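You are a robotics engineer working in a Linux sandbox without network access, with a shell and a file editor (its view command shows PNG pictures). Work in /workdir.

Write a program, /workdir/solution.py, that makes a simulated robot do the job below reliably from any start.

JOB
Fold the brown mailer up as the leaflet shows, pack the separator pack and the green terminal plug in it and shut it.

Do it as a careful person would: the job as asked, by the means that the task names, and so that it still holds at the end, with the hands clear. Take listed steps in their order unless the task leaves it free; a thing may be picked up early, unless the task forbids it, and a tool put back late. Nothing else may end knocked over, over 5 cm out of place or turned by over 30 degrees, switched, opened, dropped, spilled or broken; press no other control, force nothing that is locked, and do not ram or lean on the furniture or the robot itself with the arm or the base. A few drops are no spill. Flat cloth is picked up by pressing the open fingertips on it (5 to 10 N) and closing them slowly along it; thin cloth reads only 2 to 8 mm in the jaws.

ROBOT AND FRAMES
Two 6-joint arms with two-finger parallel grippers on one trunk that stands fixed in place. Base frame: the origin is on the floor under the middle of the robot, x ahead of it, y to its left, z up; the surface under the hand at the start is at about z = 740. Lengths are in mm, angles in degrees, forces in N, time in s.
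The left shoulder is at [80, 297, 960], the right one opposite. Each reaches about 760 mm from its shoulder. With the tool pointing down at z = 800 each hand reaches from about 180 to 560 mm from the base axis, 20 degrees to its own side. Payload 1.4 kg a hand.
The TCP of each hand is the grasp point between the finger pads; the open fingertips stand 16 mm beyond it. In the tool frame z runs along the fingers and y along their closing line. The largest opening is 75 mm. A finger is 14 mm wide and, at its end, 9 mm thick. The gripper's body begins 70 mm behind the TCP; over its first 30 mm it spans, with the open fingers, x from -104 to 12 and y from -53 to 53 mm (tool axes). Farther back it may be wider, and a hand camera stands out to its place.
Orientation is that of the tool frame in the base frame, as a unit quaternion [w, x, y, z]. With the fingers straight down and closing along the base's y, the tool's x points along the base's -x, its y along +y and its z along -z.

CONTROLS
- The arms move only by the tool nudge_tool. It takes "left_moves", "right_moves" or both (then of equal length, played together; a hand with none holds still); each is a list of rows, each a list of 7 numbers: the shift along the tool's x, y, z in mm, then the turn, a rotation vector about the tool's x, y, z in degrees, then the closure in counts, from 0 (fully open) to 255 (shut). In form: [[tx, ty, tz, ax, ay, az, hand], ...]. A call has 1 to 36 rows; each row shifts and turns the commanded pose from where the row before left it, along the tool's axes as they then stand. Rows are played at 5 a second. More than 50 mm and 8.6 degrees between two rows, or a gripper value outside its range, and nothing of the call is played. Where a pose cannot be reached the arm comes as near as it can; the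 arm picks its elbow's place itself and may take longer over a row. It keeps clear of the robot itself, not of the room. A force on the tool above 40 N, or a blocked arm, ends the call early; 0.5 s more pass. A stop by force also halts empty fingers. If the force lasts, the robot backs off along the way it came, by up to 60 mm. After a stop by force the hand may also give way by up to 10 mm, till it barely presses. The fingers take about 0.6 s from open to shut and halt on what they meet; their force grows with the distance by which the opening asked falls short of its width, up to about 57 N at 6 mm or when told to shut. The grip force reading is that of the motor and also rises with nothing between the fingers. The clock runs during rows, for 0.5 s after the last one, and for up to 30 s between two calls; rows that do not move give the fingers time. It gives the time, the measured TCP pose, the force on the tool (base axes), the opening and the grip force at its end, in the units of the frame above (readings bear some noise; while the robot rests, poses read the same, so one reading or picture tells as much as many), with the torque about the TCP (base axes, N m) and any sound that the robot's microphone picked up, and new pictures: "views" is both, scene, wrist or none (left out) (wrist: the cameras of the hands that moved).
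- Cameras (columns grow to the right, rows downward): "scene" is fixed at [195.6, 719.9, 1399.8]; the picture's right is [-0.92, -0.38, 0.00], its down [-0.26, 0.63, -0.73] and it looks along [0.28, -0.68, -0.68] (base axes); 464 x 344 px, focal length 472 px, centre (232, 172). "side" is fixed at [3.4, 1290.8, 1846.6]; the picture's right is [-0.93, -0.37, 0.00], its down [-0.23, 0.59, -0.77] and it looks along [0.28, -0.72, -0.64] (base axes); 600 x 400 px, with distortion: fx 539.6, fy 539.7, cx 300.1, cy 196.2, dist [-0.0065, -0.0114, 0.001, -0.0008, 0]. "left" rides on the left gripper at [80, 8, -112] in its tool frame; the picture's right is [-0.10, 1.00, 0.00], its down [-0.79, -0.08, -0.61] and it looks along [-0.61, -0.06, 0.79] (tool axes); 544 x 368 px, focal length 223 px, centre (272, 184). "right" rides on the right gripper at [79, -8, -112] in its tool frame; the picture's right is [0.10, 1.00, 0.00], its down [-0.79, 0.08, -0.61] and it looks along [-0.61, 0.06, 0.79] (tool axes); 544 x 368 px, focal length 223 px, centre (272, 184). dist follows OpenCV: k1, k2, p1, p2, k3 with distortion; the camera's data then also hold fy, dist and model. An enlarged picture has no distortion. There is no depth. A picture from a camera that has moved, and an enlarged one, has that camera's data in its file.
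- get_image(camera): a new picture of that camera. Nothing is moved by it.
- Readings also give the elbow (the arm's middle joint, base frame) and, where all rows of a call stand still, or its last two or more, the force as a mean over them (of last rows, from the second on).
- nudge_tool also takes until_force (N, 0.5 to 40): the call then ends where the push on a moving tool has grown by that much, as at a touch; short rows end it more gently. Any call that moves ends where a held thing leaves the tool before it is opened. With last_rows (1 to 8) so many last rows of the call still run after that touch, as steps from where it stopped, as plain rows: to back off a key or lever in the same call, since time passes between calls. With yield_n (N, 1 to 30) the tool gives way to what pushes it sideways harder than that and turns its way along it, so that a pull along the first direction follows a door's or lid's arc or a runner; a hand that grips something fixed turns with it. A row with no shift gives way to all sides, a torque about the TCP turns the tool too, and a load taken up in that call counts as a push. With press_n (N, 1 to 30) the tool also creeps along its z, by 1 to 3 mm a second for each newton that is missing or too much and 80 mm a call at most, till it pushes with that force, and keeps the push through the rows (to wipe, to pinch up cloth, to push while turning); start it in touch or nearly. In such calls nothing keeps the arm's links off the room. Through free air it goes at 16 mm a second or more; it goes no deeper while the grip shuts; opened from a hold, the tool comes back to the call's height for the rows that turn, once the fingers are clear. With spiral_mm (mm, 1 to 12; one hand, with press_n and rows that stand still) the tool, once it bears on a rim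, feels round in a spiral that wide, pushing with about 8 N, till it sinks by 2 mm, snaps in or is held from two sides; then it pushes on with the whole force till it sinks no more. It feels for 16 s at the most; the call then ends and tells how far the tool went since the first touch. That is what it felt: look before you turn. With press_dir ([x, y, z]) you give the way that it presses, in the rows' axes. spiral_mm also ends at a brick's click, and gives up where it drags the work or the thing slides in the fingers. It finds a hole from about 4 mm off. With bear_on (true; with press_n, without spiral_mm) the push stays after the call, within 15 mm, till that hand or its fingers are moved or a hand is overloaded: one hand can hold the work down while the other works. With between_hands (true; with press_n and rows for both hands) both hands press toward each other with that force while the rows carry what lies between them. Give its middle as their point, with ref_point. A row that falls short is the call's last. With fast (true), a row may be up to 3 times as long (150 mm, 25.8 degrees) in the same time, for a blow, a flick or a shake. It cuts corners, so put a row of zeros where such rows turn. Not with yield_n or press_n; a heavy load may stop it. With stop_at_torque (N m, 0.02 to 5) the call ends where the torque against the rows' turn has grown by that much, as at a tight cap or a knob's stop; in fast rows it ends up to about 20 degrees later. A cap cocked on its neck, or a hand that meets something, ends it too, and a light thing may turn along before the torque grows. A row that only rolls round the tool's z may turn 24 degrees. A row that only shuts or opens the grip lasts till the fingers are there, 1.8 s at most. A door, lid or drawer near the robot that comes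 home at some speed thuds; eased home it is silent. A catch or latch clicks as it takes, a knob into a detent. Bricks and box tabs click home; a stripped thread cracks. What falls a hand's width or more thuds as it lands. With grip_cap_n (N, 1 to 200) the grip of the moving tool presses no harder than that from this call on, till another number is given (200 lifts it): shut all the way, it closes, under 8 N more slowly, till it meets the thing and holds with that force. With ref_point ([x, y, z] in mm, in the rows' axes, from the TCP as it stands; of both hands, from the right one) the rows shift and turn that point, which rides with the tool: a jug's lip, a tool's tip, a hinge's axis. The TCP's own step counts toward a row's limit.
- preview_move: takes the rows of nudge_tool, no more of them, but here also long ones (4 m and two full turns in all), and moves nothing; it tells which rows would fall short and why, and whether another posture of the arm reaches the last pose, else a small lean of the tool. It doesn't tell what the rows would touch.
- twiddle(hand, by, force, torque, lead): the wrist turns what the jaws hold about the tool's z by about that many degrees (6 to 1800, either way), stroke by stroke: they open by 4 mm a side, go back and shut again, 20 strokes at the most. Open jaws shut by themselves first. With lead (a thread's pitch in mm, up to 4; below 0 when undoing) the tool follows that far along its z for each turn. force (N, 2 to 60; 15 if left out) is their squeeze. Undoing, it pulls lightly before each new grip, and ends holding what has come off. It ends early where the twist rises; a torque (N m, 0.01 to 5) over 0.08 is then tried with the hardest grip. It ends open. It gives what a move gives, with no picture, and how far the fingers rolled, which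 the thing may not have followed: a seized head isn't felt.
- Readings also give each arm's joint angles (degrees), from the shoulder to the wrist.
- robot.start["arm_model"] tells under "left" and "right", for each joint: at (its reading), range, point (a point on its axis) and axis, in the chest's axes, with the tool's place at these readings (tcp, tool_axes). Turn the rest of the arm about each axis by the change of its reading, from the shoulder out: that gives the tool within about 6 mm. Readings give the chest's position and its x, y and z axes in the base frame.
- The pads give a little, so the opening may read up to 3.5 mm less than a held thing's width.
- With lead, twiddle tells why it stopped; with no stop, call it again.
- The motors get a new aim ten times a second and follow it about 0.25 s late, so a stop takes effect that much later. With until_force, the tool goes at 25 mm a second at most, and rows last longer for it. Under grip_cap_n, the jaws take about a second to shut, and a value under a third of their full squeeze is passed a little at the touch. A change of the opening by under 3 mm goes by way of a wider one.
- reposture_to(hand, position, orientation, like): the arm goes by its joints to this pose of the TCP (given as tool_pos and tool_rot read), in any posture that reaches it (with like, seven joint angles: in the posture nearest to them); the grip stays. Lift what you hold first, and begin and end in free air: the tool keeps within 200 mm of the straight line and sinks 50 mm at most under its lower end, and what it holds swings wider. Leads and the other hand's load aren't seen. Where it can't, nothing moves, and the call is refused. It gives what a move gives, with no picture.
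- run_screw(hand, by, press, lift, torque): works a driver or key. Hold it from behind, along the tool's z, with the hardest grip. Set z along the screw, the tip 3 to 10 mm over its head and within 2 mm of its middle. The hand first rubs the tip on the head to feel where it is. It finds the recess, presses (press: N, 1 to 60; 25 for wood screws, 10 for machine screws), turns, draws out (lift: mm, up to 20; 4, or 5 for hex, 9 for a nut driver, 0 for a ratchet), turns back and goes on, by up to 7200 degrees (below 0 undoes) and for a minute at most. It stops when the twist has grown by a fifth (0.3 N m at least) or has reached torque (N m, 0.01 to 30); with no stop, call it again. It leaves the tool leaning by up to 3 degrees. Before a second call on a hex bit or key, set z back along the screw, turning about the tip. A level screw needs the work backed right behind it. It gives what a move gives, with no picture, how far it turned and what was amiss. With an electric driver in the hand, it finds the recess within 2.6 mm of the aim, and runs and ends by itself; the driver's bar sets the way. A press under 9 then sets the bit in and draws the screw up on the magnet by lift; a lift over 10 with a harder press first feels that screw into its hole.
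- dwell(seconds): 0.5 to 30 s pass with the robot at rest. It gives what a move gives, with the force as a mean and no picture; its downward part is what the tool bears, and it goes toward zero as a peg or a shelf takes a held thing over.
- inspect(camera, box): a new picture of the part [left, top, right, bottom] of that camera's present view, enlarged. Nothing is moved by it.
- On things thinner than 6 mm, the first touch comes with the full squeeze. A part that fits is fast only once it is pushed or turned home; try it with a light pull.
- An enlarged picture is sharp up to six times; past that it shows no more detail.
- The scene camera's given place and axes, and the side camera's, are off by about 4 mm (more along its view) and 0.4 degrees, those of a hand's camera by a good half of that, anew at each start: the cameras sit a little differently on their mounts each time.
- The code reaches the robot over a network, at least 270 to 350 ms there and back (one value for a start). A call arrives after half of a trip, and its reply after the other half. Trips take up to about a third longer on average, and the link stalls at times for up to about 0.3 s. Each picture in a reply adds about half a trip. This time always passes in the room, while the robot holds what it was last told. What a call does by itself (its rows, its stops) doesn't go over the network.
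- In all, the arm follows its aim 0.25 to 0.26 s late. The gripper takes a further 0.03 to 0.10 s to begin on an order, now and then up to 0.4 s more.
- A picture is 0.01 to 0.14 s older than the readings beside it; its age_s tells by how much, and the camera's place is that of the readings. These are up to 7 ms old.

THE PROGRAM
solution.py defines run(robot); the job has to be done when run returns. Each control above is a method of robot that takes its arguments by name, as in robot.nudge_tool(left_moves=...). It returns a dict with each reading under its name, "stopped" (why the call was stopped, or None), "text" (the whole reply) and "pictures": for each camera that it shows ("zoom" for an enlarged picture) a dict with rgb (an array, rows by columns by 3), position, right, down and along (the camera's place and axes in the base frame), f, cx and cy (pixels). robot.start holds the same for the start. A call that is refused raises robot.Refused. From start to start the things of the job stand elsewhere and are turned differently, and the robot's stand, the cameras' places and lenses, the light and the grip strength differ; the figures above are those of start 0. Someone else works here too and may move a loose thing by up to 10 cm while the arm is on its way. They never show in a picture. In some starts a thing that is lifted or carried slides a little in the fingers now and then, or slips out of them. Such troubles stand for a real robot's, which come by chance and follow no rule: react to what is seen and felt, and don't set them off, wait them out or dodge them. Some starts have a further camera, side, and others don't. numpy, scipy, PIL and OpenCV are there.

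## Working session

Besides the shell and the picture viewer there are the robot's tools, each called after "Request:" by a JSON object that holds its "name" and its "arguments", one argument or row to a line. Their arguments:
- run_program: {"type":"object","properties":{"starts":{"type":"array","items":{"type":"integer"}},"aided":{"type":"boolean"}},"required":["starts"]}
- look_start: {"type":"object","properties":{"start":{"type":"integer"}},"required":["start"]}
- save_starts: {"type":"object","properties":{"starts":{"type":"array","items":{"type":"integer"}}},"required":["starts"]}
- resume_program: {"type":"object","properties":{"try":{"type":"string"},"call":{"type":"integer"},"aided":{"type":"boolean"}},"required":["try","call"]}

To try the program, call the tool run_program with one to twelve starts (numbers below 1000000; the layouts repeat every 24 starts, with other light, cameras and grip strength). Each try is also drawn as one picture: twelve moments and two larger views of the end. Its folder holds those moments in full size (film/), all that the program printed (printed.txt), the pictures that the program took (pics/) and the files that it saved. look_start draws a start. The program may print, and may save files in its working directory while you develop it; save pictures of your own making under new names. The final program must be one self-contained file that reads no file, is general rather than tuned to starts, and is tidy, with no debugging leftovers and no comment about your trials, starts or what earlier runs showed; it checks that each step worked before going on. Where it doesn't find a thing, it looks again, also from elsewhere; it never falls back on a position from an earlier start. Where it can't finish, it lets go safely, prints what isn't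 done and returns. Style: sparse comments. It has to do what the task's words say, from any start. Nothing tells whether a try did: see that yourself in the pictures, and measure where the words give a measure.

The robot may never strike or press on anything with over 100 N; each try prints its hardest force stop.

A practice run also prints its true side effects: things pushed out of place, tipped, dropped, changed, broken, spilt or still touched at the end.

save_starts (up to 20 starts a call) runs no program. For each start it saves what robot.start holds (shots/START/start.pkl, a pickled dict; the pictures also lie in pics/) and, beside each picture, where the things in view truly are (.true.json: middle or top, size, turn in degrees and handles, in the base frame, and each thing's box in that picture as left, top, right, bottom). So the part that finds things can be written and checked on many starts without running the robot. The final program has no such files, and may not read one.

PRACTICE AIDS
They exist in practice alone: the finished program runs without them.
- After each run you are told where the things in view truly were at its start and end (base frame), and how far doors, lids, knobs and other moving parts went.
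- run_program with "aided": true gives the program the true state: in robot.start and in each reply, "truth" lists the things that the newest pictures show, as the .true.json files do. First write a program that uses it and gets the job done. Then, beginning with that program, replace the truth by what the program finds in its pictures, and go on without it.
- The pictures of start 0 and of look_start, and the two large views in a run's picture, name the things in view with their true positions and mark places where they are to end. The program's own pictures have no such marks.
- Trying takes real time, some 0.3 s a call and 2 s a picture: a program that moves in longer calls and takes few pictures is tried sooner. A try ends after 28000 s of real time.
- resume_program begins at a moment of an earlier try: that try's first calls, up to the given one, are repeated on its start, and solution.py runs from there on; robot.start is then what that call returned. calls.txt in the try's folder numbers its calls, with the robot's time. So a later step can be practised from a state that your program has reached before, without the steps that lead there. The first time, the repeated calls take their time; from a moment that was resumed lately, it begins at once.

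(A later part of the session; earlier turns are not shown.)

```bash
cd /workdir; cat dev.py steps.py; cat src/c_vision.py
```

```text
import sys,pickle,glob,numpy as np
np.set_printoptions(precision=1,suppress=True,linewidth=220)
G={}
for f in sorted(glob.glob('/workdir/src/*.py')): exec(compile(open(f).read(),f,'exec'),globals())
def truth(r): return {t['name'].replace('brown mailer ',''):t for t in r.get('truth',[])}
def short(n): return ''.join(w[0] for w in n.split())
def angles(r):
    T=truth(r); m=T.get('brown mailer',{})
    return str((m.get('centre'),m.get('yaw'),m.get('tilt'))).replace('.0','')+' '+' '.join(f"{short(n)}={t['now']:.0f}" for n,t in sorted(T.items()) if 'now' in t and abs(t['now'])>1.5 and not(n.split()[-1] in('ear','wall','top') and n!='back wall' and n!='front wall' and abs(t['now']-90)<3.5))
def tframe(r): m=truth(r)['brown mailer']; return Frame([*m['centre'][:2],740],rz(m['yaw']))
def oldcal(A):
    for h in HANDS:
        x=pickle.load(open(f'/workdir/cal22_{h}.pkl','rb')); e=np.array([x[:6],x[12:18],x[24:30]]); e[0,0]-=e[2,0]*np.radians(20); A[h].recalibrate(e,x[6:12])
def sync(A,h,up=0):
    p,R=A[h].measured; p=p+[0,0,up]; q=Rotation.from_matrix(R).as_quat()
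    A.take(A.robot.reposture_to(hand=h,position=list(map(float,p-R@TIP)),orientation=list(map(float,np.roll(q,1))),like=list(A.reply[h+'_joint angles'])))
    A[h].resync(); A[h].command=(p,R)
def show(A,h,F,tag=''):
    p,R=A[h].pose(); a=A[h].aim
    print(tag,h[0],'p',F.local(p),'e',(p-a.p)@F.R,'dR',unrot(R@a.R.T)@F.R,'F',A[h].force@F.R,'w',A[h].width,angles(A.reply))
def proj(pic,P):
    d=np.asarray(P,float)-pic['position']; z=d@pic['along']
    return np.stack([d@pic['right']/z*pic['f']+pic['cx'],d@pic['down']/z*pic['f']+pic['cy']],-1)
def zoom(A,P,r,cam='scene',tag='',start=22):
    pic=pickle.load(open(f'/workdir/shots/{start}/start.pkl','rb'))['pictures'][cam]
    c=proj(pic,P); k=r*pic['f']/((np.array(P)-pic['position'])@pic['along']); H,W=pic['rgb'].shape[:2]
    kx=k*W/H; x=np.clip(c[0],kx,W-kx); y=np.clip(c[1],k,H-k)
    r=A.robot.inspect(camera=cam,box=[int(max(0,x-kx)),int(max(0,y-k)),int(min(W,x+kx)),int(min(H,y+k))])
    print('  Z',tag,angles(r)); return r
class Counting:
    def __init__(s,r): s._r=r; s.n=0; s.t=0; s.last={}; s.start=r.start; s.Refused=r.Refused
    def __getattr__(s,k):
        f=getattr(s._r,k)
        def g(**a): s.n+=1; return f(**a)
        return g
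def heights(r): return ' '.join(f"{short(n)}:{t['handles'][0][2]-741:.0f}" for n,t in sorted(truth(r).items()) if 'handles' in t)
def begin(robot,ups=(0,0)):
    robot=Counting(robot); A=Arms(robot); oldcal(A)
    for h,u in zip(HANDS,ups): sync(A,h,u)
    return robot,A
def see(A,cam='scene'):
    r=A.robot.get_image(camera=cam); return r
class Map:
    def __init__(s,B,r): s.T=tframe(r); s.B=B
    def __call__(s,r):
        F=tframe(r); return Frame(s.B(*s.T.local(F.origin)),s.B.R@s.T.R.T@F.R)
import os,time
class Logging(Counting):
    def __getattr__(s,k):
        f=getattr(s._r,k)
        def g(**a):
            s.n+=1; r=f(**a)
            if 'truth' in r: s.last=r
            if 'time_s' in r: s.t=r['time_s']
            for l in r.get('text','').splitlines():
                if any(w in l.lower() for w in ('sound','heard','click','thud')): print('   SOUND',s.n,l[:100])
            return r
        return g
def est(J): return ' '.join(f"{short(n)}={a:.0f}" for n,a in sorted(J.angles.items()) if abs(a)>1.5)
class Dev(Job):
    M=None; saved=0
    def views(s,*hands):
        V=[]; s.raw=[]; s.T={}
        for h in hands:
            r=s.robot.get_image(camera=h); V.append(View(r['pictures'][h],s.arms[h])); s.T.update(truth(r))
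            s.raw.append((r['pictures'][h],V[-1].camera.origin,V[-1].camera.R))
        return V
    def look(s,*hands,**k):
        before=(s.box.origin,s.box.R,dict(s.angles)); out=Job.look(s,*hands,**k); r={'truth':list(s.T.values())}; e=''
        if s.M and 'brown mailer' in s.T: F=s.M(r); e=f"err{F.local(s.box.origin)[:2]} {wrap(azimuth(s.box.R[:,0])-azimuth(F.R[:,0])):.1f}"
        s.saved+=1; pickle.dump((s.raw,before,k,(s.box.origin,s.box.R,dict(s.angles)),s.T),open(f'look{s.saved:03d}.pkl','wb'))
        print(f'L{s.saved}',''.join(h[0] for h in hands),out and f'{out[0]} {out[1]:.2f}',e,'|',' '.join(f"{short(n)}={s.angles.get(n,0):.0f}" for n in [*k.get('scan',()),*k.get('free',())]),'|',angles(r)); return out
    def find_flat(s,*hands):
        b=s.box; out=Job.find_flat(s,*hands); r={'truth':list(s.T.values())}; e=''
        if s.M and 'brown mailer' in s.T: F=s.M(r); e=f"err{F.local(s.box.origin)[:2]} {wrap(azimuth(s.box.R[:,0])-azimuth(F.R[:,0])):.1f}"
        print('F',out[0],f'{out[1]:.2f}',e,'pred',s.box.local(b.origin)[:2],f'{azimuth(b.R[:,0]@s.box.R):.0f}','at',s.box.origin[:2],f'{azimuth(s.box.R[:,0]):.0f}'); return out
    cam=None
    def note(s,*a):
        if s.cam: s.robot.get_image(camera=s.cam)
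        print('  ',*a,angles(s.robot.last),'w',*[round(s.arms[h].width,1) for h in HANDS],*([f"e{h[0]}{(s.arms[h].pose()[0]-s.arms[h].aim.p)@s.box.R} F{s.arms[h].force@s.box.R}" for h in HANDS if s.arms[h].aim.p[2]<TABLE+100 or s.arms[h].aim.grip>100] if s.cam else []))
    def mark(s,name):
        st={k:v for k,v in s.__dict__.items() if k not in('robot','arms','raw','T') and (not callable(v) or isinstance(v,(Frame,Map)))}
        pickle.dump((plain(st),plain({h:s.arms[h].__dict__ for h in HANDS}),s.robot.n),open(f'mark_{name}.pkl','wb')); print('MARK',name,'call',s.robot.n,'t',getattr(s.robot,'t',0))
    def restore(s,run,name):
        st,arms,n=pickle.load(open(f'/workdir/runs/{run}/mark_{name}.pkl','rb')); s.__dict__.update(unplain(st)); s.robot.n=n
        for h in HANDS:
            s.arms[h].__dict__.update(unplain(arms[h]))
            if h+'_tool_pos' in s.robot.start: s.arms[h].read(s.robot.start)
def plain(x):
    if isinstance(x,Frame): return ('F!',x.origin,x.R)
    if isinstance(x,Aim): return ('A!',tuple(x))
    if isinstance(x,Map): return ('M!',plain(x.T),plain(x.B))
    if isinstance(x,dict): return {k:plain(v) for k,v in x.items()}
    return x
def unplain(x):
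    if isinstance(x,dict): return {k:unplain(v) for k,v in x.items()}
    if isinstance(x,tuple) and len(x) and isinstance(x[0],str):
        if x[0]=='F!': return Frame(*x[1:])
        if x[0]=='A!': return Aim(*x[1])
        if x[0]=='M!': m=Map.__new__(Map); m.T,m.B=unplain(x[1]),unplain(x[2]); return m
    return x
def devjob(robot):
    J=Dev(Logging(robot)); J.robot.last=robot.start; return J

def guard(J,*stages):
    import traceback
    try:
        for f in stages: f(J)
    except (Trouble,J.robot.Refused) as e:
        print('TROUBLE',str(e)[:300],[f'{f.name}:{f.lineno}' for f in traceback.extract_tb(e.__traceback__)[1:] if f.name not in('play','move','go','g')],'call',J.robot.n,angles(J.robot.last))
    except Exception as e:
        print('BUG',repr(e)[:300],[f'{f.name}:{f.lineno}' for f in traceback.extract_tb(e.__traceback__)[1:]])
exec(open('/workdir/steps.py').read())
def retruth(J):
    "after a resume: take the state from the truth"
    r=J.robot.get_image(camera='scene'); T=truth(r)
    for h in HANDS: T.update(truth(J.robot.get_image(camera=h)))
    r={'truth':list(T.values())}; J.box=J.M(r); J.angles.update({n:t['now'] for n,t in T.items() if 'now' in t}); print('START',angles(r))
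def start(J):
    n=J.survey(); J.M=Map(J.box,J.robot.start); print(n,J.box.origin-J.M.T.origin); J.slide(FLAT_SPOT); J.mark('slid')
def flat(J):
    J.aside(*HANDS)
    for h in ('left','right'):
        J.hold(OTHER[h],125,0,(0,30))
        J.pry(h,h+' inner wall',5,270,15); J.pry(h,h+' back ear',80,270,22)
        J.rise(OTHER[h]); J.aside(*HANDS)
    J.mark('pried')
def ears(J):
    for h in ('right','left'):
        J.hold(OTHER[h],48,5,(0,20))
        J.crease(h,h+' back ear',84,178); J.rise(OTHER[h]); J.aside(*HANDS)
    J.mark('ears')
def front(J):
    J.cam='scene'; J.tip_back(); J.mark('tipped'); J.raise_front(); J.mark('front')
    J.turn_front_ear('right'); J.mark('fear')
def walls(J):
    J.raise_back(); J.mark('back')
def roll(J):
    J.cam='right'; J.roll_side('right'); J.clamp_side('right'); J.mark('locked')
def second(J):
    J.cam='left'; J.leave_back_ear(); J.turn_front_ear('left',(270,22,275)); J.mark('lfear'); J.roll_side('left'); J.mark('box')
def wings(J):
    J.cam='scene'
    J.leave_side('left'); J.watch_lid('left'); J.look('left',free=['back wall','lid']); J.carry('right',PACK_SPOT); J.leave_side('right'); J.watch_lid('right')
    J.clamp_lid('right'); J.fold_wing('left'); J.leave_lid('right'); J.watch_lid('right'); J.mark('wing')
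    J.clamp_lid('left'); J.fold_wing('right'); J.mark('wings')
def tuck(J):
    J.cam='scene'; J.bend_tuck(); J.mark('tuck')
def shut(J):
    J.cam='scene'; J.shut(); J.mark('shut')

# ---------------------------------------------------------------- seeing

class View:
    """A picture, the pose of its camera, and its colours measured against the table's."""

    def __init__(self, picture, arm=None):
        self.f, self.centre = picture["f"], np.array([picture["cx"], picture["cy"]]) - 0.5
        self.camera = Frame(picture["position"], np.array([picture[k] for k in ("right", "down", "along")]).T)
        self.size = np.array(picture["rgb"].shape[1::-1])
        r, g, b = np.log(cv2.GaussianBlur(picture["rgb"].astype(np.float32), (0, 0), 0.7) + 10).transpose(2, 0, 1)
        light, warm, green = (r + g + b) / 3, r - b, g - (r + b) / 2
        bright = light > np.percentile(light, 70)
        table = bright & (warm <= np.percentile(warm[bright], 40))
        self.light, self.warm, self.green = (c - np.median(c[table]) for c in (light, warm, green))
        self.card = (self.warm > 0.27) & (self.green < 0.12 + 0.15 * self.warm)
        self.bare = (np.abs(self.warm) < 0.2) & (self.light > -0.7)
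        if arm:
            p, R = arm.measured
            self.hand, self.q, self.terms = arm.name, arm.q, error_terms(arm.name, arm.q)
            self.mount = Frame((self.camera.origin - p) @ R, R.T @ self.camera.R)
            self.camera = self.placed(arm.errors, arm.camera_error)
        self.nominal = self.camera

    def placed(self, errors, camera_error):
        p, R = forward(self.hand, self.q + (errors * self.terms).sum(0))[:2]
        return Frame(p + R @ (self.mount.origin + camera_error[:3]), R @ rot(camera_error[3:]) @ self.mount.R)

    def project(self, points, camera=None):
        d = (camera or self.camera).local(points)
        return d[..., :2] / np.maximum(d[..., 2:], 1) * self.f + self.centre

    def rays(self, pixels):
        return np.c_[(pixels - self.centre) / self.f, np.ones(len(pixels))] @ self.camera.R.T

    def shows(self, pixels, border=2):
        return ((pixels >= border) & (pixels < self.size - 1 - border)).all(-1)

    def sample(self, image, pixels):
        return map_coordinates(image.astype(np.float32), [pixels[..., 1], pixels[..., 0]], order=1, mode="nearest")


def edge_samples():
    """Points along the panels' edges and along the slots and slits: owner, place, tangent, whether in a slit."""
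    samples, names = [], list(PANELS)
    for i, panel in enumerate(PANELS.values()):
        corners = np.array([(x, y, 0) for x, y in panel.outline])
        for a, b in zip(corners, np.roll(corners, -1, 0)):
            length = np.linalg.norm(b - a)
            for t in np.linspace(0, 1, int(length / 4) + 2)[1:-1] if length > 7 else ():
                p = a + (b - a) * t
                if abs(p[0]) < 208 or not 15 < abs(p[1]) < 41:
                    samples.append((i, p, (b - a) / length, False))
    for hand, s in SIDE.items():
        for end, k in (("front", -1), ("back", 1)):
            samples += [(0, (s * 81.2, k * y, 0), (0, 1, 0), True) for y in range(21, 37, 3)]
            samples += [(names.index(f"{hand} {end} ear"), (s * x, k * 54.7, 0), (1, 0, 0), True) for x in range(90, 128, 4)]
    return map(np.array, zip(*samples))


def panel_masks():
    masks = np.zeros((len(PANELS), 600, 600), np.uint8)
    for mask, panel in zip(masks, PANELS.values()):
        cv2.fillPoly(mask, [np.round((np.array(panel.outline) + 300) * 16).astype(np.int32)], 1, shift=4)
    return masks.astype(bool)


EDGE_OWNER, EDGE_POINTS, EDGE_TANGENTS, EDGE_SLIT = edge_samples()
INNER, OUTLINE, SLIT = range(3)
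MASKS = panel_masks()


class Shape:
    """The mailer at a pose with its hinges at given angles."""

    def __init__(self, frame, angles):
        frames = unfold(frame, angles)
        self.origins, self.axes = (np.array([getattr(frames[n], k) for n in PANELS]) for k in ("origin", "R"))
        self.points = self.origins[EDGE_OWNER] + np.einsum("nij,nj->ni", self.axes[EDGE_OWNER], EDGE_POINTS)

    def hit(self, view, pixels):
        """The nearest panel at each pixel, or -1."""
        start = np.einsum("pi,pij->pj", view.camera.origin - self.origins, self.axes)[:, None]
        way = view.rays(pixels) @ self.axes
        depth = -start[..., 2] / np.where(way[..., 2] == 0, 1e-9, way[..., 2])
        x, y = np.clip(start[..., :2] + way[..., :2] * depth[..., None] + 300.5, 0, 599).astype(int).transpose(2, 0, 1)
        depth = np.where(MASKS[np.arange(len(PANELS))[:, None], y, x] & (depth > 0), depth, np.inf)
        return np.where(np.isfinite(depth.min(0)), depth.argmin(0), -1)

    def edges(self, view):
        """The edge samples in sight: their numbers, pixels, outward normals and kinds."""
        pixels = view.project(self.points)
        along = view.project(self.points + np.einsum("nij,nj->ni", self.axes[EDGE_OWNER], EDGE_TANGENTS)) - pixels
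        normals = along[:, ::-1] * [1, -1] / (np.linalg.norm(along, axis=1, keepdims=True) + 1e-9)
        ahead, behind = (self.hit(view, pixels + s * normals) for s in (2.5, -2.5))
        normals[ahead == EDGE_OWNER] *= -1
        beyond = np.where(ahead == EDGE_OWNER, behind, ahead)
        far = self.hit(view, pixels + 5 * normals)
        level = np.abs((self.axes[beyond, :, 2] * self.axes[EDGE_OWNER, :, 2]).sum(1))
        outline = (beyond < 0) & (far < 0)
        edge = ((ahead == EDGE_OWNER) != (behind == EDGE_OWNER)) & (outline | (beyond >= 0) & (level < 0.85))
        slit = ((ahead == EDGE_OWNER) | (behind == EDGE_OWNER)) & (beyond >= 0) & (level > 0.998)
        seen = np.where(EDGE_SLIT, slit, edge) & view.shows(pixels)
        return np.flatnonzero(seen), pixels[seen], normals[seen], np.where(EDGE_SLIT, SLIT, outline)[seen]


def find_edges(view, pixels, normals, kinds, reach):
    """Looks along each normal for the edge; gives its offset in pixels and its strength, 1 for a plain one."""
    s = np.arange(-reach - 4.5, reach + 4.6, 0.5)
    line = pixels[:, None] + normals[:, None] * s[:, None]
    light, warm = view.sample(view.light, line), view.sample(view.warm, line)
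    inside, outside, tone = np.s_[:, 4:-14], np.s_[:, 14:-4], warm + light / 2
    rise, fade = light[outside] - light[inside], warm[inside] - warm[outside]
    on_table = (light[outside] > -1) & (rise > 0) & (warm[inside] > 0.27) & (warm[outside] < 0.3)
    on_card = np.minimum(warm[inside], warm[outside]) > 0.27
    banks = np.minimum(tone[:, :-18], tone[:, 18:])
    dip = (banks - tone[:, 9:-9]) * (np.minimum(warm[:, :-18], warm[:, 18:]) > 0.27)
    strength = np.choose(kinds[:, None], [np.abs(rise) * on_card / 0.12, np.clip(fade, 0, 0.5) * on_table / 0.2, dip / 0.1])
    rows, best = np.arange(len(pixels)), np.argmax(strength * (1 - 0.3 * np.abs(s[9:-9]) / max(reach, 3)), 1)
    window = rows[:, None], best[:, None] + np.arange(18)
    step = np.diff(light)[window] * np.where(kinds == OUTLINE, 1, np.sign(rise[rows, best]))[:, None] * (np.abs(np.arange(18) - 8.5) < 5)
    hollow = banks[rows, best, None] - (tone[:, 1:] + tone[:, :-1])[window] / 2
    weight = np.maximum(np.where(kinds[:, None] == SLIT, hollow, step), 0) ** 2 + 1e-9
    return (weight * (s[window[1]] + 0.25)).sum(1) / weight.sum(1), strength[rows, best]


def carried_by(hinges):
    """Which edge samples move with any of these hinges."""
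    moving = set(hinges)
    for name, panel in PANELS.items():
        if panel.parent in moving:
            moving.add(name)
    return np.array([name in moving for name in PANELS])[EDGE_OWNER]


def match(view, shape, reach, unsure=()):
    numbers, pixels, normals, kinds = shape.edges(view)
    offset, strength = find_edges(view, pixels, normals, kinds, reach)
    found = (strength > 1) & ~carried_by(unsure)[numbers] & ((kinds != INNER) | (reach < 6))
    return numbers[found], (pixels + normals * offset[:, None])[found], normals[found]


def misfit(view, shape, matched, camera=None):
    numbers, pixels, normals = matched
    return ((view.project(shape.points[numbers], camera) - pixels) * normals).sum(1)


def find_blank(views):
    """The flat blank's frame, from a plan of the table that all views add to."""
    cell = 4
    x, y = np.meshgrid(np.arange(-100, 900, cell), np.arange(-560, 560, cell))
    grid = np.dstack([x, y, np.full(x.shape, TABLE)])
    plan, seen = np.zeros(x.shape, np.float32), np.ones(x.shape, np.float32)
    for view in views:
        pixels = view.project(grid)
        vote = view.sample(view.card.astype(np.float32) - view.bare, pixels) * view.shows(pixels)
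        plan, seen = plan + vote, seen + np.abs(vote)
    blank = MASKS.any(0).astype(np.uint8)
    stencil = cv2.resize(2 * blank.astype(np.float32) - cv2.dilate(blank, np.ones((45, 45))), None, fx=1 / cell, fy=1 / cell, interpolation=cv2.INTER_AREA)
    middle, best = 300 / cell - 0.5, (-np.inf,)
    for turn in range(-180, 180, 4):
        turned = cv2.warpAffine(stencil, cv2.getRotationMatrix2D((middle, middle), -turn, 1), stencil.shape)
        _, score, _, (i, j) = cv2.minMaxLoc(cv2.matchTemplate(plan / seen, turned, cv2.TM_CCORR))
        best = max(best, (score / np.abs(stencil).sum(), x[0, i] + middle * cell, y[j, 0] + middle * cell, turn))
    return WORLD.sub(*best[1:]), best[0]


def moved(frame, x):
    return Frame(frame.origin + x[:3], rot(x[3:6]) @ frame.R)


def refine(residuals, x, scale, rounds=2):
    """Robust least squares from x, with x itself as the residuals of the prior; gives the covariance too."""
    for _ in range(rounds):
        r = residuals(x)
        J = np.array([residuals(x + d) - r for d in np.eye(len(x)) * 1e-3]).T * 1e3
        step = np.zeros(len(x))
        for _ in range(5):
            weighted = J.T / (1 + ((r + J @ step) / scale) ** 2)
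            covariance = np.linalg.inv(weighted @ J + np.eye(len(x)))
            step = -covariance @ (weighted @ r + x)
        x = x + step
    return x, covariance


def resect(view, shape):
    """Where the camera must be to see the shape as it does, and how firmly each direction is known."""
    start, x, spread = view.camera, np.zeros(6), 30
    for reach in (30, 20, 12, 6, 4, 3):
        matched = match(view, shape, reach)
        x, covariance = refine(lambda x: misfit(view, shape, matched, moved(start, x * spread)), x, reach / 6)
        view.camera = moved(start, x * spread)
    close = np.abs(misfit(view, shape, matched)) < 1
    found, view.camera = view.camera, start
    return (found, covariance * spread ** 2 * 0.6) if close.sum() > max(45, 0.7 * len(close)) else None


def calibrate(arms, views, blank):
    """Fits the joints' errors, the cameras' mounts and the blank's pose to views of the flat blank."""
    spread = np.r_[[3.0] * 6, [1.0] * 6, [2.0] * 6, [2.0] * 3, [0.25] * 3]
    floor, sights = np.diag([0.7, 0.7, 0.7, 0.2, 0.2, 0.2]) ** 2, []
    for view in views:
        found = resect(view, Shape(blank, {}))
        if found:
            sights.append((view, found[0], np.linalg.cholesky(np.linalg.inv(found[1] + floor)).T))

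    def unpack(x):
        parts = {h: (p[:18].reshape(3, 6), p[18:]) for h, p in zip(HANDS, x[3:].reshape(2, -1) * spread)}
        return blank.sub(*x[:3] * 30), parts

    def residuals(x):
        frame, parts = unpack(x)
        out = np.zeros((len(sights), 6))
        for row, (view, seen, weight) in zip(out, sights):
            camera = view.placed(*parts[view.hand])
            row[:] = weight @ np.r_[blank(*frame.local(camera.origin)) - seen.origin, unrot(blank.R @ frame.R.T @ camera.R @ seen.R.T)]
        return out.ravel()

    x = np.zeros(3 + 2 * len(spread))
    for scale in (50, 10, 4):
        x = refine(residuals, x, scale, 1)[0]
    frame, parts = unpack(x)
    for hand, (errors, camera_error) in parts.items():
        arms[hand].recalibrate(errors, camera_error)
    for view in views:
        view.camera = view.nominal = view.placed(*parts[view.hand])
    good = np.linalg.norm(residuals(x).reshape(-1, 6), axis=1) < 7
    return frame, {h: int(sum(ok and s[0].hand == h for ok, s in zip(good, sights))) for h in HANDS}


def track(views, frame, angles, free=(), unsure=(), reaches=(5, 3), spread=15):
    """Refines the mailer's pose, the free hinges' angles and the cameras; gives how many edges fit, and their share."""
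    x = np.zeros(3 + len(free) + 6 * len(views))
    starts = [view.nominal for view in views]

    def state(x):
        turned = {name: angles.get(name, 0) + 10 * a for name, a in zip(free, x[3:])}
        return frame.sub(*x[:3] * [spread, spread, spread / 2]), {**angles, **turned}

    def cameras(x):
        for start, e in zip(starts, x[3 + len(free):].reshape(-1, 6)):
            Q, arm = rot(0.4 * e[3:]), 130 * start.R[:, 2]
            yield Frame(start.origin + 1.2 * e[:3] + arm - Q @ arm, Q @ start.R)

    def residuals(x):
        shape = Shape(*state(x))
        return np.concatenate([misfit(view, shape, m, c) for view, m, c in zip(views, matches, cameras(x))]) / 2

    for reach in reaches:
        matches = [match(view, Shape(*state(x)), reach, unsure) for view in views]
        x = refine(residuals, x, reach / 8)[0]
        for view, camera in zip(views, cameras(x)):
            view.camera = camera
    close = np.abs(residuals(x)) < 0.7
    return *state(x), int(close.sum()), close.mean() if len(close) else 0


def evidence(views, shape, hinge):
    """How well the pictures bear out the edges that move with this hinge."""
    wanted, score = carried_by([hinge]), 0
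    for view in views:
        numbers, pixels, normals, kinds = shape.edges(view)
        hand = view.sample(view.warm + view.light, pixels - 3 * normals) < -0.9
        keep = wanted[numbers] & (kinds != SLIT) & ~hand
        offset, strength = find_edges(view, pixels[keep], normals[keep], kinds[keep], 1.5)
        score += (np.clip(strength / 1.6, 0, 1) * (np.abs(offset) < 2) - 0.4).sum()
    return score
```

```bash
cd /workdir; cat src/c_wpush.py; cat tools/dry.py /tmp/t.py tools/last.sh tools/clear.py; tail -60 runs/068_start22/printed.txt | cut -c1-260; ls runs/068_start22; ls start0/pics
```

```text
# ---------------------------------------------------------------- sliding the flat blank

FRICTION_CENTRE, FRICTION_RADIUS = 70j, 140.0
BLANK_HULL = np.array([complex(x, y) for x, y in both_halves([(133, -113), (211, -50), (211, 50), (130, 195), (65, 272)])])
Shove = namedtuple("Shove", "place out shifts turns")


def make_shoves():
    """Strokes of a fingertip in a corner of the blank, and how the blank follows; points are complex numbers."""
    shoves = []
    for s in (1, -1):
        for x, y, out, cone in ((138.5, -60, -45, 56), (138.5, 60, 45, 56), (79.5, 220, 50, 50), (215, 0, 0, 24),
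                                (50, -119, -90, 24), (190, -56, -90, 24), (190, 56, 90, 24), (135.5, 177, 0, 20)):
            place, away = complex(s * x, y), complex(s * cos(out), sin(out))
            for off in np.linspace(-cone, cone, 1 + 2 * round(cone / 14)):
                push, arm = -away * np.exp(1j * np.radians(off)), place - FRICTION_CENTRE
                spin = (arm.conjugate() * push).imag / FRICTION_RADIUS ** 2 + 1e-9
                pole = FRICTION_CENTRE + 1j * push / spin
                for length in (8, 15, 25, 40, 60, 85, 120, 170):
                    turns = np.exp(1j * np.linspace(0, 1, 7) * np.sign(spin) * length / abs(place - pole))
                    if length < 100 or cone > 40:
                        shoves.append(Shove(place, away, pole * (1 - turns), turns))
    return shoves


SHOVES = make_shoves()


def planar(frame):
    return complex(*frame.origin[:2]), complex(*frame.R[:2, 0])


def reach_cost(hand, points):
    r = np.abs(points - complex(*FOOT[hand][:2]))
    return np.where((points.real > 240) & (r > 220) & (r < 570), np.maximum(r - 400, 0) / 15, np.inf).max(-1)


def plan_shove(box, goal, keep_off=(), beam=40):
    """The first of a few strokes that bring the blank nearest to the goal, and the hand for it."""
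    places, shifts, turns = (np.array([getattr(s, k) for s in SHOVES]) for k in ("place", "shifts", "turns"))
    shifts, turns = shifts[:, ::3], turns[:, ::3]
    effort = 14 + np.abs(shifts[:, -1] + (turns[:, -1] - 1) * places) / 25
    (at, heading), (goal_at, goal_heading) = planar(box), planar(goal)
    far = max((at + heading * BLANK_HULL).real.max(), goal_at.real + 280) + 3
    at, heading, spent, first, best = np.array([at]), np.array([heading]), np.zeros(1), None, (np.inf, None, None)
    for _ in range(5):
        ats, headings = at[:, None, None] + heading[:, None, None] * shifts, heading[:, None, None] * turns
        reach = np.array([reach_cost(h, ats + headings * places[:, None]) for h in HANDS])
        hull = ats[..., 1:, None] + headings[..., 1:, None] * BLANK_HULL
        centre = ats[..., -1] + headings[..., -1] * FRICTION_CENTRE
        cost = spent[:, None] + effort + reach.min(0) + 3 * np.maximum(hull.real.max((-1, -2)) - far, 0) + np.maximum(340 - centre.real, 0)
        for thing in keep_off:
            cost += np.maximum(90 - np.abs(hull - thing).min((-1, -2)), 0)
        miss = np.hypot(np.abs(centre - goal_at - goal_heading * FRICTION_CENTRE), 170 * np.angle(headings[..., -1] / goal_heading))
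        i, j = np.unravel_index(np.argsort((cost + 1.5 * miss).ravel())[:beam], cost.shape)
        first = [(SHOVES[b], HANDS[reach[:, a, b].argmin()]) if first is None else first[a] for a, b in zip(i, j)]
        at, heading, spent = ats[i, j, -1], headings[i, j, -1], cost[i, j]
        score = spent + 4 * miss[i, j]
        if score.min() < best[0]:
            best = score.min(), *first[score.argmin()]
    return best[1:]


def reaching(hand, p, camera=0, least=0):
    """Fingers down at a point, the camera outward, the hand leaning toward its shoulder as far as it must."""
    side = WORLD.sub(0, 0, -90).side(hand)
    way = (FOOT[hand] - p) @ side.R
    return side.tool(camera, np.clip((np.hypot(*way[:2]) - 450) / 3.2, least, 50), azimuth(way))
exec(open('/workdir/tools/clear.py').read())
class Dry:
    """kinematic stand-in: follows commands exactly; reports bar / hand-hand / table closeness"""
    class Refused(Exception): pass
    def __init__(s,start=22,verbose=True):
        s.start=pickle.load(open(f'/workdir/shots/{start}/start.pkl','rb')); s.state={}; s.t=0; s.verbose=verbose; s.hook=None; s.n=0; s.min_width=0; s.table=False
        for h in HANDS: a=Arm(h,s.start); s.state[h]=[a.measured[0]-a.measured[1]@TIP,a.measured[1],0]
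    def reply(s):
        r={'stopped':None,'text':'heard: click','pictures':{},'time_s':s.t}
        for h,(p,R,g) in s.state.items():
            r[h+'_tool_pos']=p; r[h+'_tool_rot']=np.roll(Rotation.from_matrix(R).as_quat(),1); r[h+'_grip_width']=max(75*(1-g/255),s.min_width); r[h+'_force']=[0,0,0]; r[h+'_joint angles']=[0]*7
        return r
    def preview_move(s,**k): s.t+=.35; return {'text':''}
    def reposture_to(s,**k): return s.reply()
    def dwell(s,seconds): s.t+=seconds; return s.reply()
    def nudge_tool(s,**k):
        n=max(len(k.get(h+'_moves',[])) for h in HANDS); s.t+=n*.2+.85; bad={}; s.n+=1
        for i in range(n):
            for h in HANDS:
                if h+'_moves' in k:
                    r=k[h+'_moves'][i]; p,R,_=s.state[h]; s.state[h]=[p+R@r[:3],R@rot(r[3:6]),r[6]]
            if i%3==0 or i==n-1:
                aims={h:Aim(p+R@TIP,R,g) for h,(p,R,g) in s.state.items()}; C={h:cloud(h,a) for h,a in aims.items()}
                for h,(X,L) in C.items():
                    low=X[:,2]<872
                    if low.any() and X[low,0].min()<180: bad[h[0]+'BAR']=min(bad.get(h[0]+'BAR',999),X[low,0].min())
                    nt=~np.char.startswith(L,'f0')
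                    if X[nt,2].min()<748 and s.table: bad[h[0]+'table']=min(bad.get(h[0]+'table',999),X[nt,2].min()-740)
                    m=inverse(h,aims[h].p,aims[h].R)[1]
                    if m<8: bad[h[0]+'margin']=min(bad.get(h[0]+'margin',99),m)
                    if s.hook: s.hook(h,X,L,bad)
                if np.linalg.norm(aims['left'].p-aims['right'].p)<330:
                    g=HM.gap((C['left'][0][::3],C['left'][1][::3]),(C['right'][0][::3],C['right'][1][::3]))
                    if g[0]<30: key=f'gap {g[1]}-{g[2]}'; bad[key]=min(bad.get(key,99),g[0])
        if bad and s.verbose:
            import traceback; st=[f'{f.name}:{f.lineno}' for f in traceback.extract_stack()[:-1] if f.name not in('play','move','go','g','<module>')]
            print('DRY',st[-2:],{k:round(v) for k,v in bad.items()})
        return s.reply()
exec(open('/workdir/steps.py').read())
class DryJob(Job):
    def look(s,*h,scan={},free=()):
        if 'tuck flap' in scan: return 200,.9
        for n,(lo,hi) in scan.items(): s.angles[n]=s.angles.get(n,-5)+10 if hi<50 else 52 if hi<70 else 42 if 'inner' in n else 80 if n=='front wall' else 92
        return 200,.9
    def find_flat(s,*h): return 200,.9
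    def mark(s,n): print('MARK',n,round(s.robot.t))
def dryjob(B):
    D=Dry(22); J=DryJob(D); J.box=B; return J

def touches(J,lim=3,skip=()):
    def hook(h,X,L,bad):
        import traceback
        if any(f.name in skip for f in traceback.extract_stack()): return
        Fs=unfold(J.box,J.angles); near=np.linalg.norm(X-J.box.origin,axis=1)<330; X,L=X[near][::2],L[near][::2]
        for n,p in PANELS.items():
            if Fs[n].R[2,2]<.97 and len(X):
                d=panel_dist(X,Fs[n],p.outline); i=np.argmin(d)
                if d[i]<lim: bad[f'{h[0]}:{L[i][:4]}-{short(n)}']=d[i]
    J.robot.hook=hook

def dryrun(B,angles,*stages,setup=None):
    global JOINT_STIFFNESS
    import io,contextlib
    K=JOINT_STIFFNESS.copy()
    for ff in (1,0):
        JOINT_STIFFNESS=K*(1 if ff else 1e6); J=dryjob(B); J.angles=dict(angles); J.robot.verbose=False; J.aside(*HANDS)
        if setup: setup(J)
        J.robot.verbose=True; out=io.StringIO()
        if not ff: touches(J,skip=('tip_back','raise_front','bend_tuck','shut'))
        with contextlib.redirect_stdout(out):
            try:
                for f in stages: f(J)
            except Trouble as e:
                import traceback; print('TROUBLE',e,[f'{f.name}:{f.lineno}' for f in traceback.extract_tb(e.__traceback__)[1:] if f.name not in('play','move','go','g')])
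        last=None
        for l in out.getvalue().splitlines():
            if l.startswith('DRY'):
                d=eval(l[l.index('{'):]); d={k:v for k,v in d.items() if ('BAR' in k or 'margin' in k)==bool(ff) and not ':f0' in k and (not k.startswith('gap') or v<22)}
                if d and d!=last: print(l[:l.index('{')],d)
                last=d
            elif not ff or 'TROUBLE' in l: print(l)
    JOINT_STIFFNESS=K
exec(open('/workdir/tools/dry.py').read())
def setup(J): J.arms.move({h:[J.straddle(h,30,20)] for h in HANDS},swing=True)
dryrun(WORLD.sub(432,0,-90),{**both(back_ear=90,front_ear=90,inner_wall=90,outer_wall=90,wall_top=90),'back wall':86,'front wall':87,"lid":-4,'tuck flap':0},wings,tuck,shut,setup=setup)
#!/bin/bash
# montage of the last run's pictures: last.sh cols scale [skip] [count]
cd /workdir; d=${D:-$(ls -d runs/*|tail -1)}; python3 tools/mont.py view/a.png ${1:-4} ${2:-1} $(ls $d/pics/*.png | grep -v /000_ | tail -n +${3:-1} | head -${4:-16}); date +%T
import sys; sys.path.insert(0,'/workdir')
import hand as HM
exec(open('/workdir/dev.py').read())
from scipy.spatial import cKDTree
def panel_dist(X,F,outline):
    L=F.local(X); P=np.array(outline,float); a=P; b=np.roll(P,-1,0); d=b-a
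    t=np.clip(((L[:,None,:2]-a)*d).sum(2)/(d*d).sum(1),0,1); e=np.linalg.norm(L[:,None,:2]-a-t[...,None]*d,axis=2).min(1)
    y=L[:,1:2]; ins=(((a[:,1]>y)!=(b[:,1]>y))&(L[:,:1]<a[:,0]+(y-a[:,1])*d[:,0]/np.where(d[:,1]==0,1e-9,d[:,1]))).sum(1)%2==1
    return np.hypot(np.where(ins,0,e),L[:,2])
def cloud(h,aim):
    w=round(75*(1-(aim.grip if aim.grip is not None else 255)/255)/3)*3
    return HM.cloud(h,aim.p-aim.R@TIP,aim.R,w)
def clear(aims,B,ang,tag='',lim=14):
    Fs=unfold(B,ang); C={h:cloud(h,a) for h,a in aims.items()}; out=[]
    for h,a in aims.items():
        q,m=inverse(h,a.p,a.R); X,L=C[h]; s=f'{h[0]} m{m:.0f} q{q.round().astype(int).tolist()}'
        low=X[:,2]<872
        if low.any() and X[low,0].min()<190: s+=f' BAR{X[low,0].min():.0f}'
        nt=~np.char.startswith(L,'f0'); i=np.argmin(X[nt,2])
        if X[nt,2][i]<752: s+=f' table:{X[nt,2][i]-740:.0f}{L[nt][i]}'
        for n,p in PANELS.items():
            d=panel_dist(X,Fs[n],p.outline); i=np.argmin(d)
            if d[i]<lim: s+=f' {short(n)}:{d[i]:.0f}{L[i]}'
        out.append(s)
    if len(C)==2: g=HM.gap(C['left'],C['right']); out.append(f'gap {g[0]:.0f} {g[1]} {g[2]}')
    print(tag,' | '.join(out))
def draw(aims,B,ang,sc=1.3):
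    Fs=unfold(B,ang); ims=[]
    for ax in ((0,1),(0,2),(1,2)):
        im=np.full((440,520,3),255,np.uint8); c=np.array([260,260 if ax[1]==1 else 420])
        f=lambda X:(B.local(np.array(X))[:,ax]*[sc,-sc]+c).round().astype(np.int32)
        for h,a in aims.items():
            for p in f(cloud(h,a)[0]): cv2.circle(im,tuple(map(int,p)),0,(90,90,200) if h=='left' else (90,170,90))
        for n,p in PANELS.items(): cv2.polylines(im,[f([Fs[n](x,y,0) for x,y in p.outline])],True,(160,80,0),1,cv2.LINE_AA)
        ims.append(im)
    return np.hstack(ims)
def save(*ims):
    cv2.imwrite('/workdir/view/a.png',np.vstack(ims)[...,::-1])
def both(**k): return {f'{h} {n.replace("_"," ")}':v for n,v in k.items() for h in HANDS}
START ([440, 5, 741], -89, 0) bw=86 fw=87
L34 l 321 0.83 err[-0.1 -1.4] 0.3 |  | ([440, 5, 741], -89, 0) bw=86 fw=87
L35 l 300 0.82 err[ 2.7 -1.9] 0.0 | bw=86 l=-0 | ([439, 8, 741], -88, 0) bw=86 fw=87
L36 lr 630 0.86 err[0.3 0.8] -0.6 | bw=86 l=-1 tf=-0 | ([403, 7, 741], -89, 0) 
   clamped ([403, 8, 741], -90, 0) bw=86 fw=87 w 74.9 1.3 er[ 1.5 -0.1 -0.4] F[ 0.8 -1.8  4.4]
   over ([402, 5, 746], -90, 5) bw=86 fw=87 llw=140 l=4 w 0.2 1.3 el[ 0.5 -2.6 -0.5] F[-3.3 -2.9  0.3] er[ 3.9  2.8 -0.9] F[0.7 1.5 4.2]
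L37 l 242 0.58 err[1.7 3.7] -0.4 | llw=82 l=-2 | ([402, 5, 745], -90, 5) bw=86 fw=87 llw=80 l=4
MARK wing call 621 t 838.2
L38 lr 657 0.86 err[ 0.7 -1.1] -0.4 | bw=86 l=-1 tf=-0 | ([401, 5, 741], -90, 0) bw=86 llw=80
   clamped ([401, 5, 741], -90, 0) bw=86 fw=87 llw=80 w 1.2 75.2 el[-1.1 -0.1 -1.8] F[-1.  -3.5  3.2]
   over ([399, 6, 745], -89, 5) bw=86 fw=87 llw=80 l=4 rlw=140 rwt=86 w 1.2 0.0 el[-3.1  2.2 -2.1] F[-1.7 -0.4  3.2] er[ 1.9 -1.4 -0.1] F[ 4.7 -4.4  1.7]
L39 r 343 0.70 err[0.6 4.8] -0.9 | rlw=80 l=-1 | ([400, 7, 744], -89, 3) bw=86 fw=87 llw=80 l=2 rlw=81 rwt=86
MARK wings call 648 t 873.8
L40 r 426 0.90 err[0.4 0.7] -0.3 | bw=86 l=-1 tf=-4 | ([416, -10, 741], -45, 0) bw=86 fw=87 llw=80 rlw=81 rwt=86
   turned ([415, -12, 747], -46, 6) bw=86 fw=87 llw=80 l=7 rlw=81 rwt=86 tf=92 w 0.9 74.8 el[ 0.6  1.2 -2.2] F[-0.4  1.2  7.2]
   free ([379, -40, 741], -45, 0) bw=86 fw=87 llw=80 rwt=86 tf=46 w 74.9 74.8
MARK tuck call 674 t 912.1
L41 l 208 0.78 err[0.2 2.8] 0.4 | tf=20 bw=85 l=3 fw=87 | ([379, -40, 741], -45, 0) bw=86 fw=87 llw=80 rwt=86 tf=46
   down ([283, -137, 741], -44, 0) bw=86 llw=80 l=2 rlw=81 rwt=86 tf=48 w 74.9 0.0 er[ 0.1 -2.4 -1.6] F[-0.6 -2.6  1.9]
L42 l 0 0.00 err[ 10.5 144. ] 2.9 | bw=85 l=53 tf=28 | ([283, -137, 741], -44, 0) bw=86 fw=87 llw=80 l=2 rlw=81 rwt=86 tf=48
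   palm ([283, -137, 741], -44, 0) bw=86 fw=87 llw=80 l=2 rlw=81 rwt=86 tf=48 w 37.8 0.0 el[-18.5  13.  -31.5] F[-2.9 -0.5  2. ] er[ 0.5 -2.7 -2. ] F[-0.5 -1.7  0.6]
   49 70 ([279, -142, 741], -45, 0) bw=86 fw=87 llw=80 l=2 rlw=81 rwt=86 tf=48 w 37.8 0.0 el[-18.7  13.  -33.1] F[-2.1  0.5  0.7] er[-0.7 -0.3 -2.9] F[-0.9  1.5  1. ]
   50 88 ([267, -157, 743], -42, 2) bw=86 fw=87 llw=80 rlw=81 rwt=86 tf=56 w 37.8 0.0 el[-19.2  13.2 -34.9] F[-2.2  0.5  1. ] er[-0.5  0.2  1.4] F[-0.8  0.3  1.3]
   51 101 ([267, -158, 747], -42, 7) bw=86 llw=80 rlw=81 rwt=86 tf=73 w 37.8 0.0 el[-19.9  13.  -36.2] F[2.3 1.3 0.3] er[ 0.6 16.8 15.7] F[-3.8  0.1 10.9]
   53 109 ([271, -155, 764], -42, 26) bw=85 fw=87 llw=82 l=30 rlw=84 rwt=86 tf=73 w 37.8 0.0 el[-23.9  11.2 -41.2] F[ 3.8  1.5 -0.6] er[ 1.7 23.4 23.7] F[-2.4  3.  12.9]
   60 109 ([271, -157, 767], -41, 29) bw=84 llw=82 l=31 rlw=84 rwt=86 tf=84 w 37.8 0.0 el[-30.4   8.  -47.3] F[ 6.1  2.2 -1.6] er[ 1.5 38.5 43.5] F[-2.3  1.5 12.8]
   66 108 ([222, -254, 802], -45, 91) bw=84 fw=87 llw=80 l=12 rlw=81 rwt=86 tf=48 w 37.8 0.0 el[-33.3   7.  -46.1] F[ 4.4  1.1 -2.3] er[1.5 1.8 2.6] F[-0.1 -0.5 -2.6]
   let go ([201, -273, 850], -64, 88) bw=84 fw=87 llw=80 l=12 rlw=81 rwt=86 tf=48 w 37.8 0.0 el[-33.4   6.9 -46. ] F[ 5.   1.3 -2.1] er[ 4.  12.6  9.5] F[-0.2  0.5 -1.7]
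   home ([200, -273, 850], -64, 88) bw=84 fw=87 llw=80 l=12 rlw=81 rwt=86 tf=48 w 37.8 0.0 el[-50.   -3.6 -50. ] F[ 4.3  0.6 -0.7] er[5.  4.8 5. ] F[-0.4  1.4 -3.5]
   released ([199, -273, 852], -65, 88) bw=84 fw=87 llw=80 l=12 rlw=81 rwt=86 tf=48 w 37.8 0.0 el[ 0.7 -1.6 -1.7] F[ 3.5 -1.2 -1.5] er[5.3 4.5 5.5] F[-0.2  0.4 -2.4]
   later ([199, -272, 852], -65, 88) bw=84 fw=87 llw=80 l=12 rlw=81 rwt=86 tf=48 w 37.8 0.0 el[ 1.1 -0.3  0.8] F[ 2.4 -0.4 -1.8] er[5.8 5.  6.2] F[ 0.8  0.8 -2.4]
MARK shut call 741 t 1027.9
calls.txt
film
film.png
look034.pkl
look035.pkl
look036.pkl
look037.pkl
look038.pkl
look039.pkl
look040.pkl
look041.pkl
look042.pkl
mark_shut.pkl
mark_tuck.pkl
mark_wing.pkl
mark_wings.pkl
pics
printed.txt
solution.py
000_left.json
000_left.png
000_right.json
000_right.png
000_scene.json
000_scene.png
000_side.json
000_side.png
```

```bash
cd /workdir; ls runs/068_start22/pics | tr '\n' ' '; cat hand.py | head -60
```

```text
621_scene.json 621_scene.png 622_left.json 622_left.png 623_right.json 623_right.png 626_left.json 626_left.png 637_left.json 637_left.png 649_left.json 649_left.png 650_right.json 650_right.png 661_scene.json 661_scene.png 671_scene.json 671_scene.png 676_left.json 676_left.png 685_left.json 685_left.png 686_right.json 686_right.png 694_scene.json 694_scene.png 704_scene.json 704_scene.png 709_right.json 709_right.png 716_right.json 716_right.png 726_scene.json 726_scene.png 735_scene.json 735_scene.png 736_left.json 736_left.png 749_scene.json 749_scene.png 752_left.json 752_left.png 755_scene.json 755_scene.png 761_scene.json 761_scene.png 766_scene.json 766_scene.png 772_scene.json 772_scene.png 778_scene.json 778_scene.png 784_scene.json 784_scene.png 790_scene.json 790_scene.png 793_scene.json 793_scene.png 796_scene.json 796_scene.png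 800_scene.json 800_scene.png 802_scene.json 802_scene.png from lib import *
from scipy.spatial import cKDTree, ConvexHull
def boxv(x,y,z): return np.array([(a,b,c) for a in x for b in y for c in z],float)
def cylv(c,ax,r,l0,l1,n=12):
    ax=unit(ax); u=unit(np.cross(ax,[.3,.5,.8])); v=np.cross(ax,u)
    return np.array([c+ax*l+r*(u*np.cos(a)+v*np.sin(a)) for l in (l0,l1) for a in np.arange(n)*2*np.pi/n])
def finger_parts():
    tip=np.array([(6,0,16),(-5,0,16),(6,4,16),(-5,4,16),(8,0,-10),(-27,0,-10),(8,9,-10),(-27,8,-10)],float)
    mid=np.array([(8,0,-10),(-27,0,-10),(8,9,-10),(-27,8,-10),(10,0,-45),(-58,0,-45),(10,26,-45),(-58,14,-45)],float)
    top=np.array([(10,0,-45),(-58,0,-45),(10,26,-45),(-58,14,-45),(11,0,-68),(-92,0,-60),(-92,0,-68),(11,32,-58),(11,32,-68),(-92,18,-60),(-92,18,-68)],float)
    return [tip,mid,top]
def hand_parts(h,w):
    P={}
    for s in (1,-1):
        for i,f in enumerate(finger_parts()): P[f'f{i}{"+-"[s<0]}']=(f+[0,w/2,0])*[1,s,1]
    P['body']=boxv((-104,12),(-53,53),(-100,-70)); P['motor']=cylv(np.array([-44.,0,0]),[0,0,1],29,-195,-100)
    P['lug']=boxv((-102,-72),(-16,16),(-125,-100))
    cy=8 if h=='left' else -8
    P['cam']=boxv((-13,13),(-13,13),(-24,0))@Ry(-37.6).T+[80,cy,-112]; P['stick']=boxv((-5,80),(cy-4,cy+4),(-128,-120))
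    return P
def surf(V,step=5):
    out=[]
    for t in V[ConvexHull(V).simplices]:
        n=int(max(np.linalg.norm(t-np.roll(t,1,0),axis=1))/step)+1
        i,j=np.mgrid[:n+1,:n+1]; m=i+j<=n; a,b=i[m]/n,j[m]/n
        out.append(t[0]+a[:,None]*(t[1]-t[0])+b[:,None]*(t[2]-t[0]))
    out=np.vstack(out); return out[np.unique(np.round(out/(step*.6)),axis=0,return_index=True)[1]]
_c={}
def cloud(h,p,R,w=0,arm=True):
    if (h,w) not in _c:
        P=hand_parts(h,w); S={k:surf(v) for k,v in P.items()}; _c[h,w]=np.vstack(list(S.values())),np.concatenate([[k]*len(v) for k,v in S.items()])
    X,L=_c[h,w]; X=X@R.T+p
    if arm:
        q=ik(h,p,R)[0]; _,_,ps,ax=fk(h,q,True); a5=ax[4]*SIGN[h][4]
        for n,V in (('j5',cylv(ps[4],a5,30,28,75)),('j4',cylv(ps[3],ax[3],32,-35,35)),('l4',cylv(ps[4]+a5*50,ps[3]-ps[4],28,0,85)),('fore',cylv(ps[3],ps[2]+unit(np.cross(ps[3]-ps[2],ax[3]))*60-ps[3],28,0,250))):
            S=surf(V,9); X=np.vstack([X,S]); L=np.r_[L,[n]*len(S)]
    return X,L
def gap(A,B):
    d,i=cKDTree(A[0]).query(B[0]); j=np.argmin(d); return d[j],A[1][i[j]],B[1][j]
```

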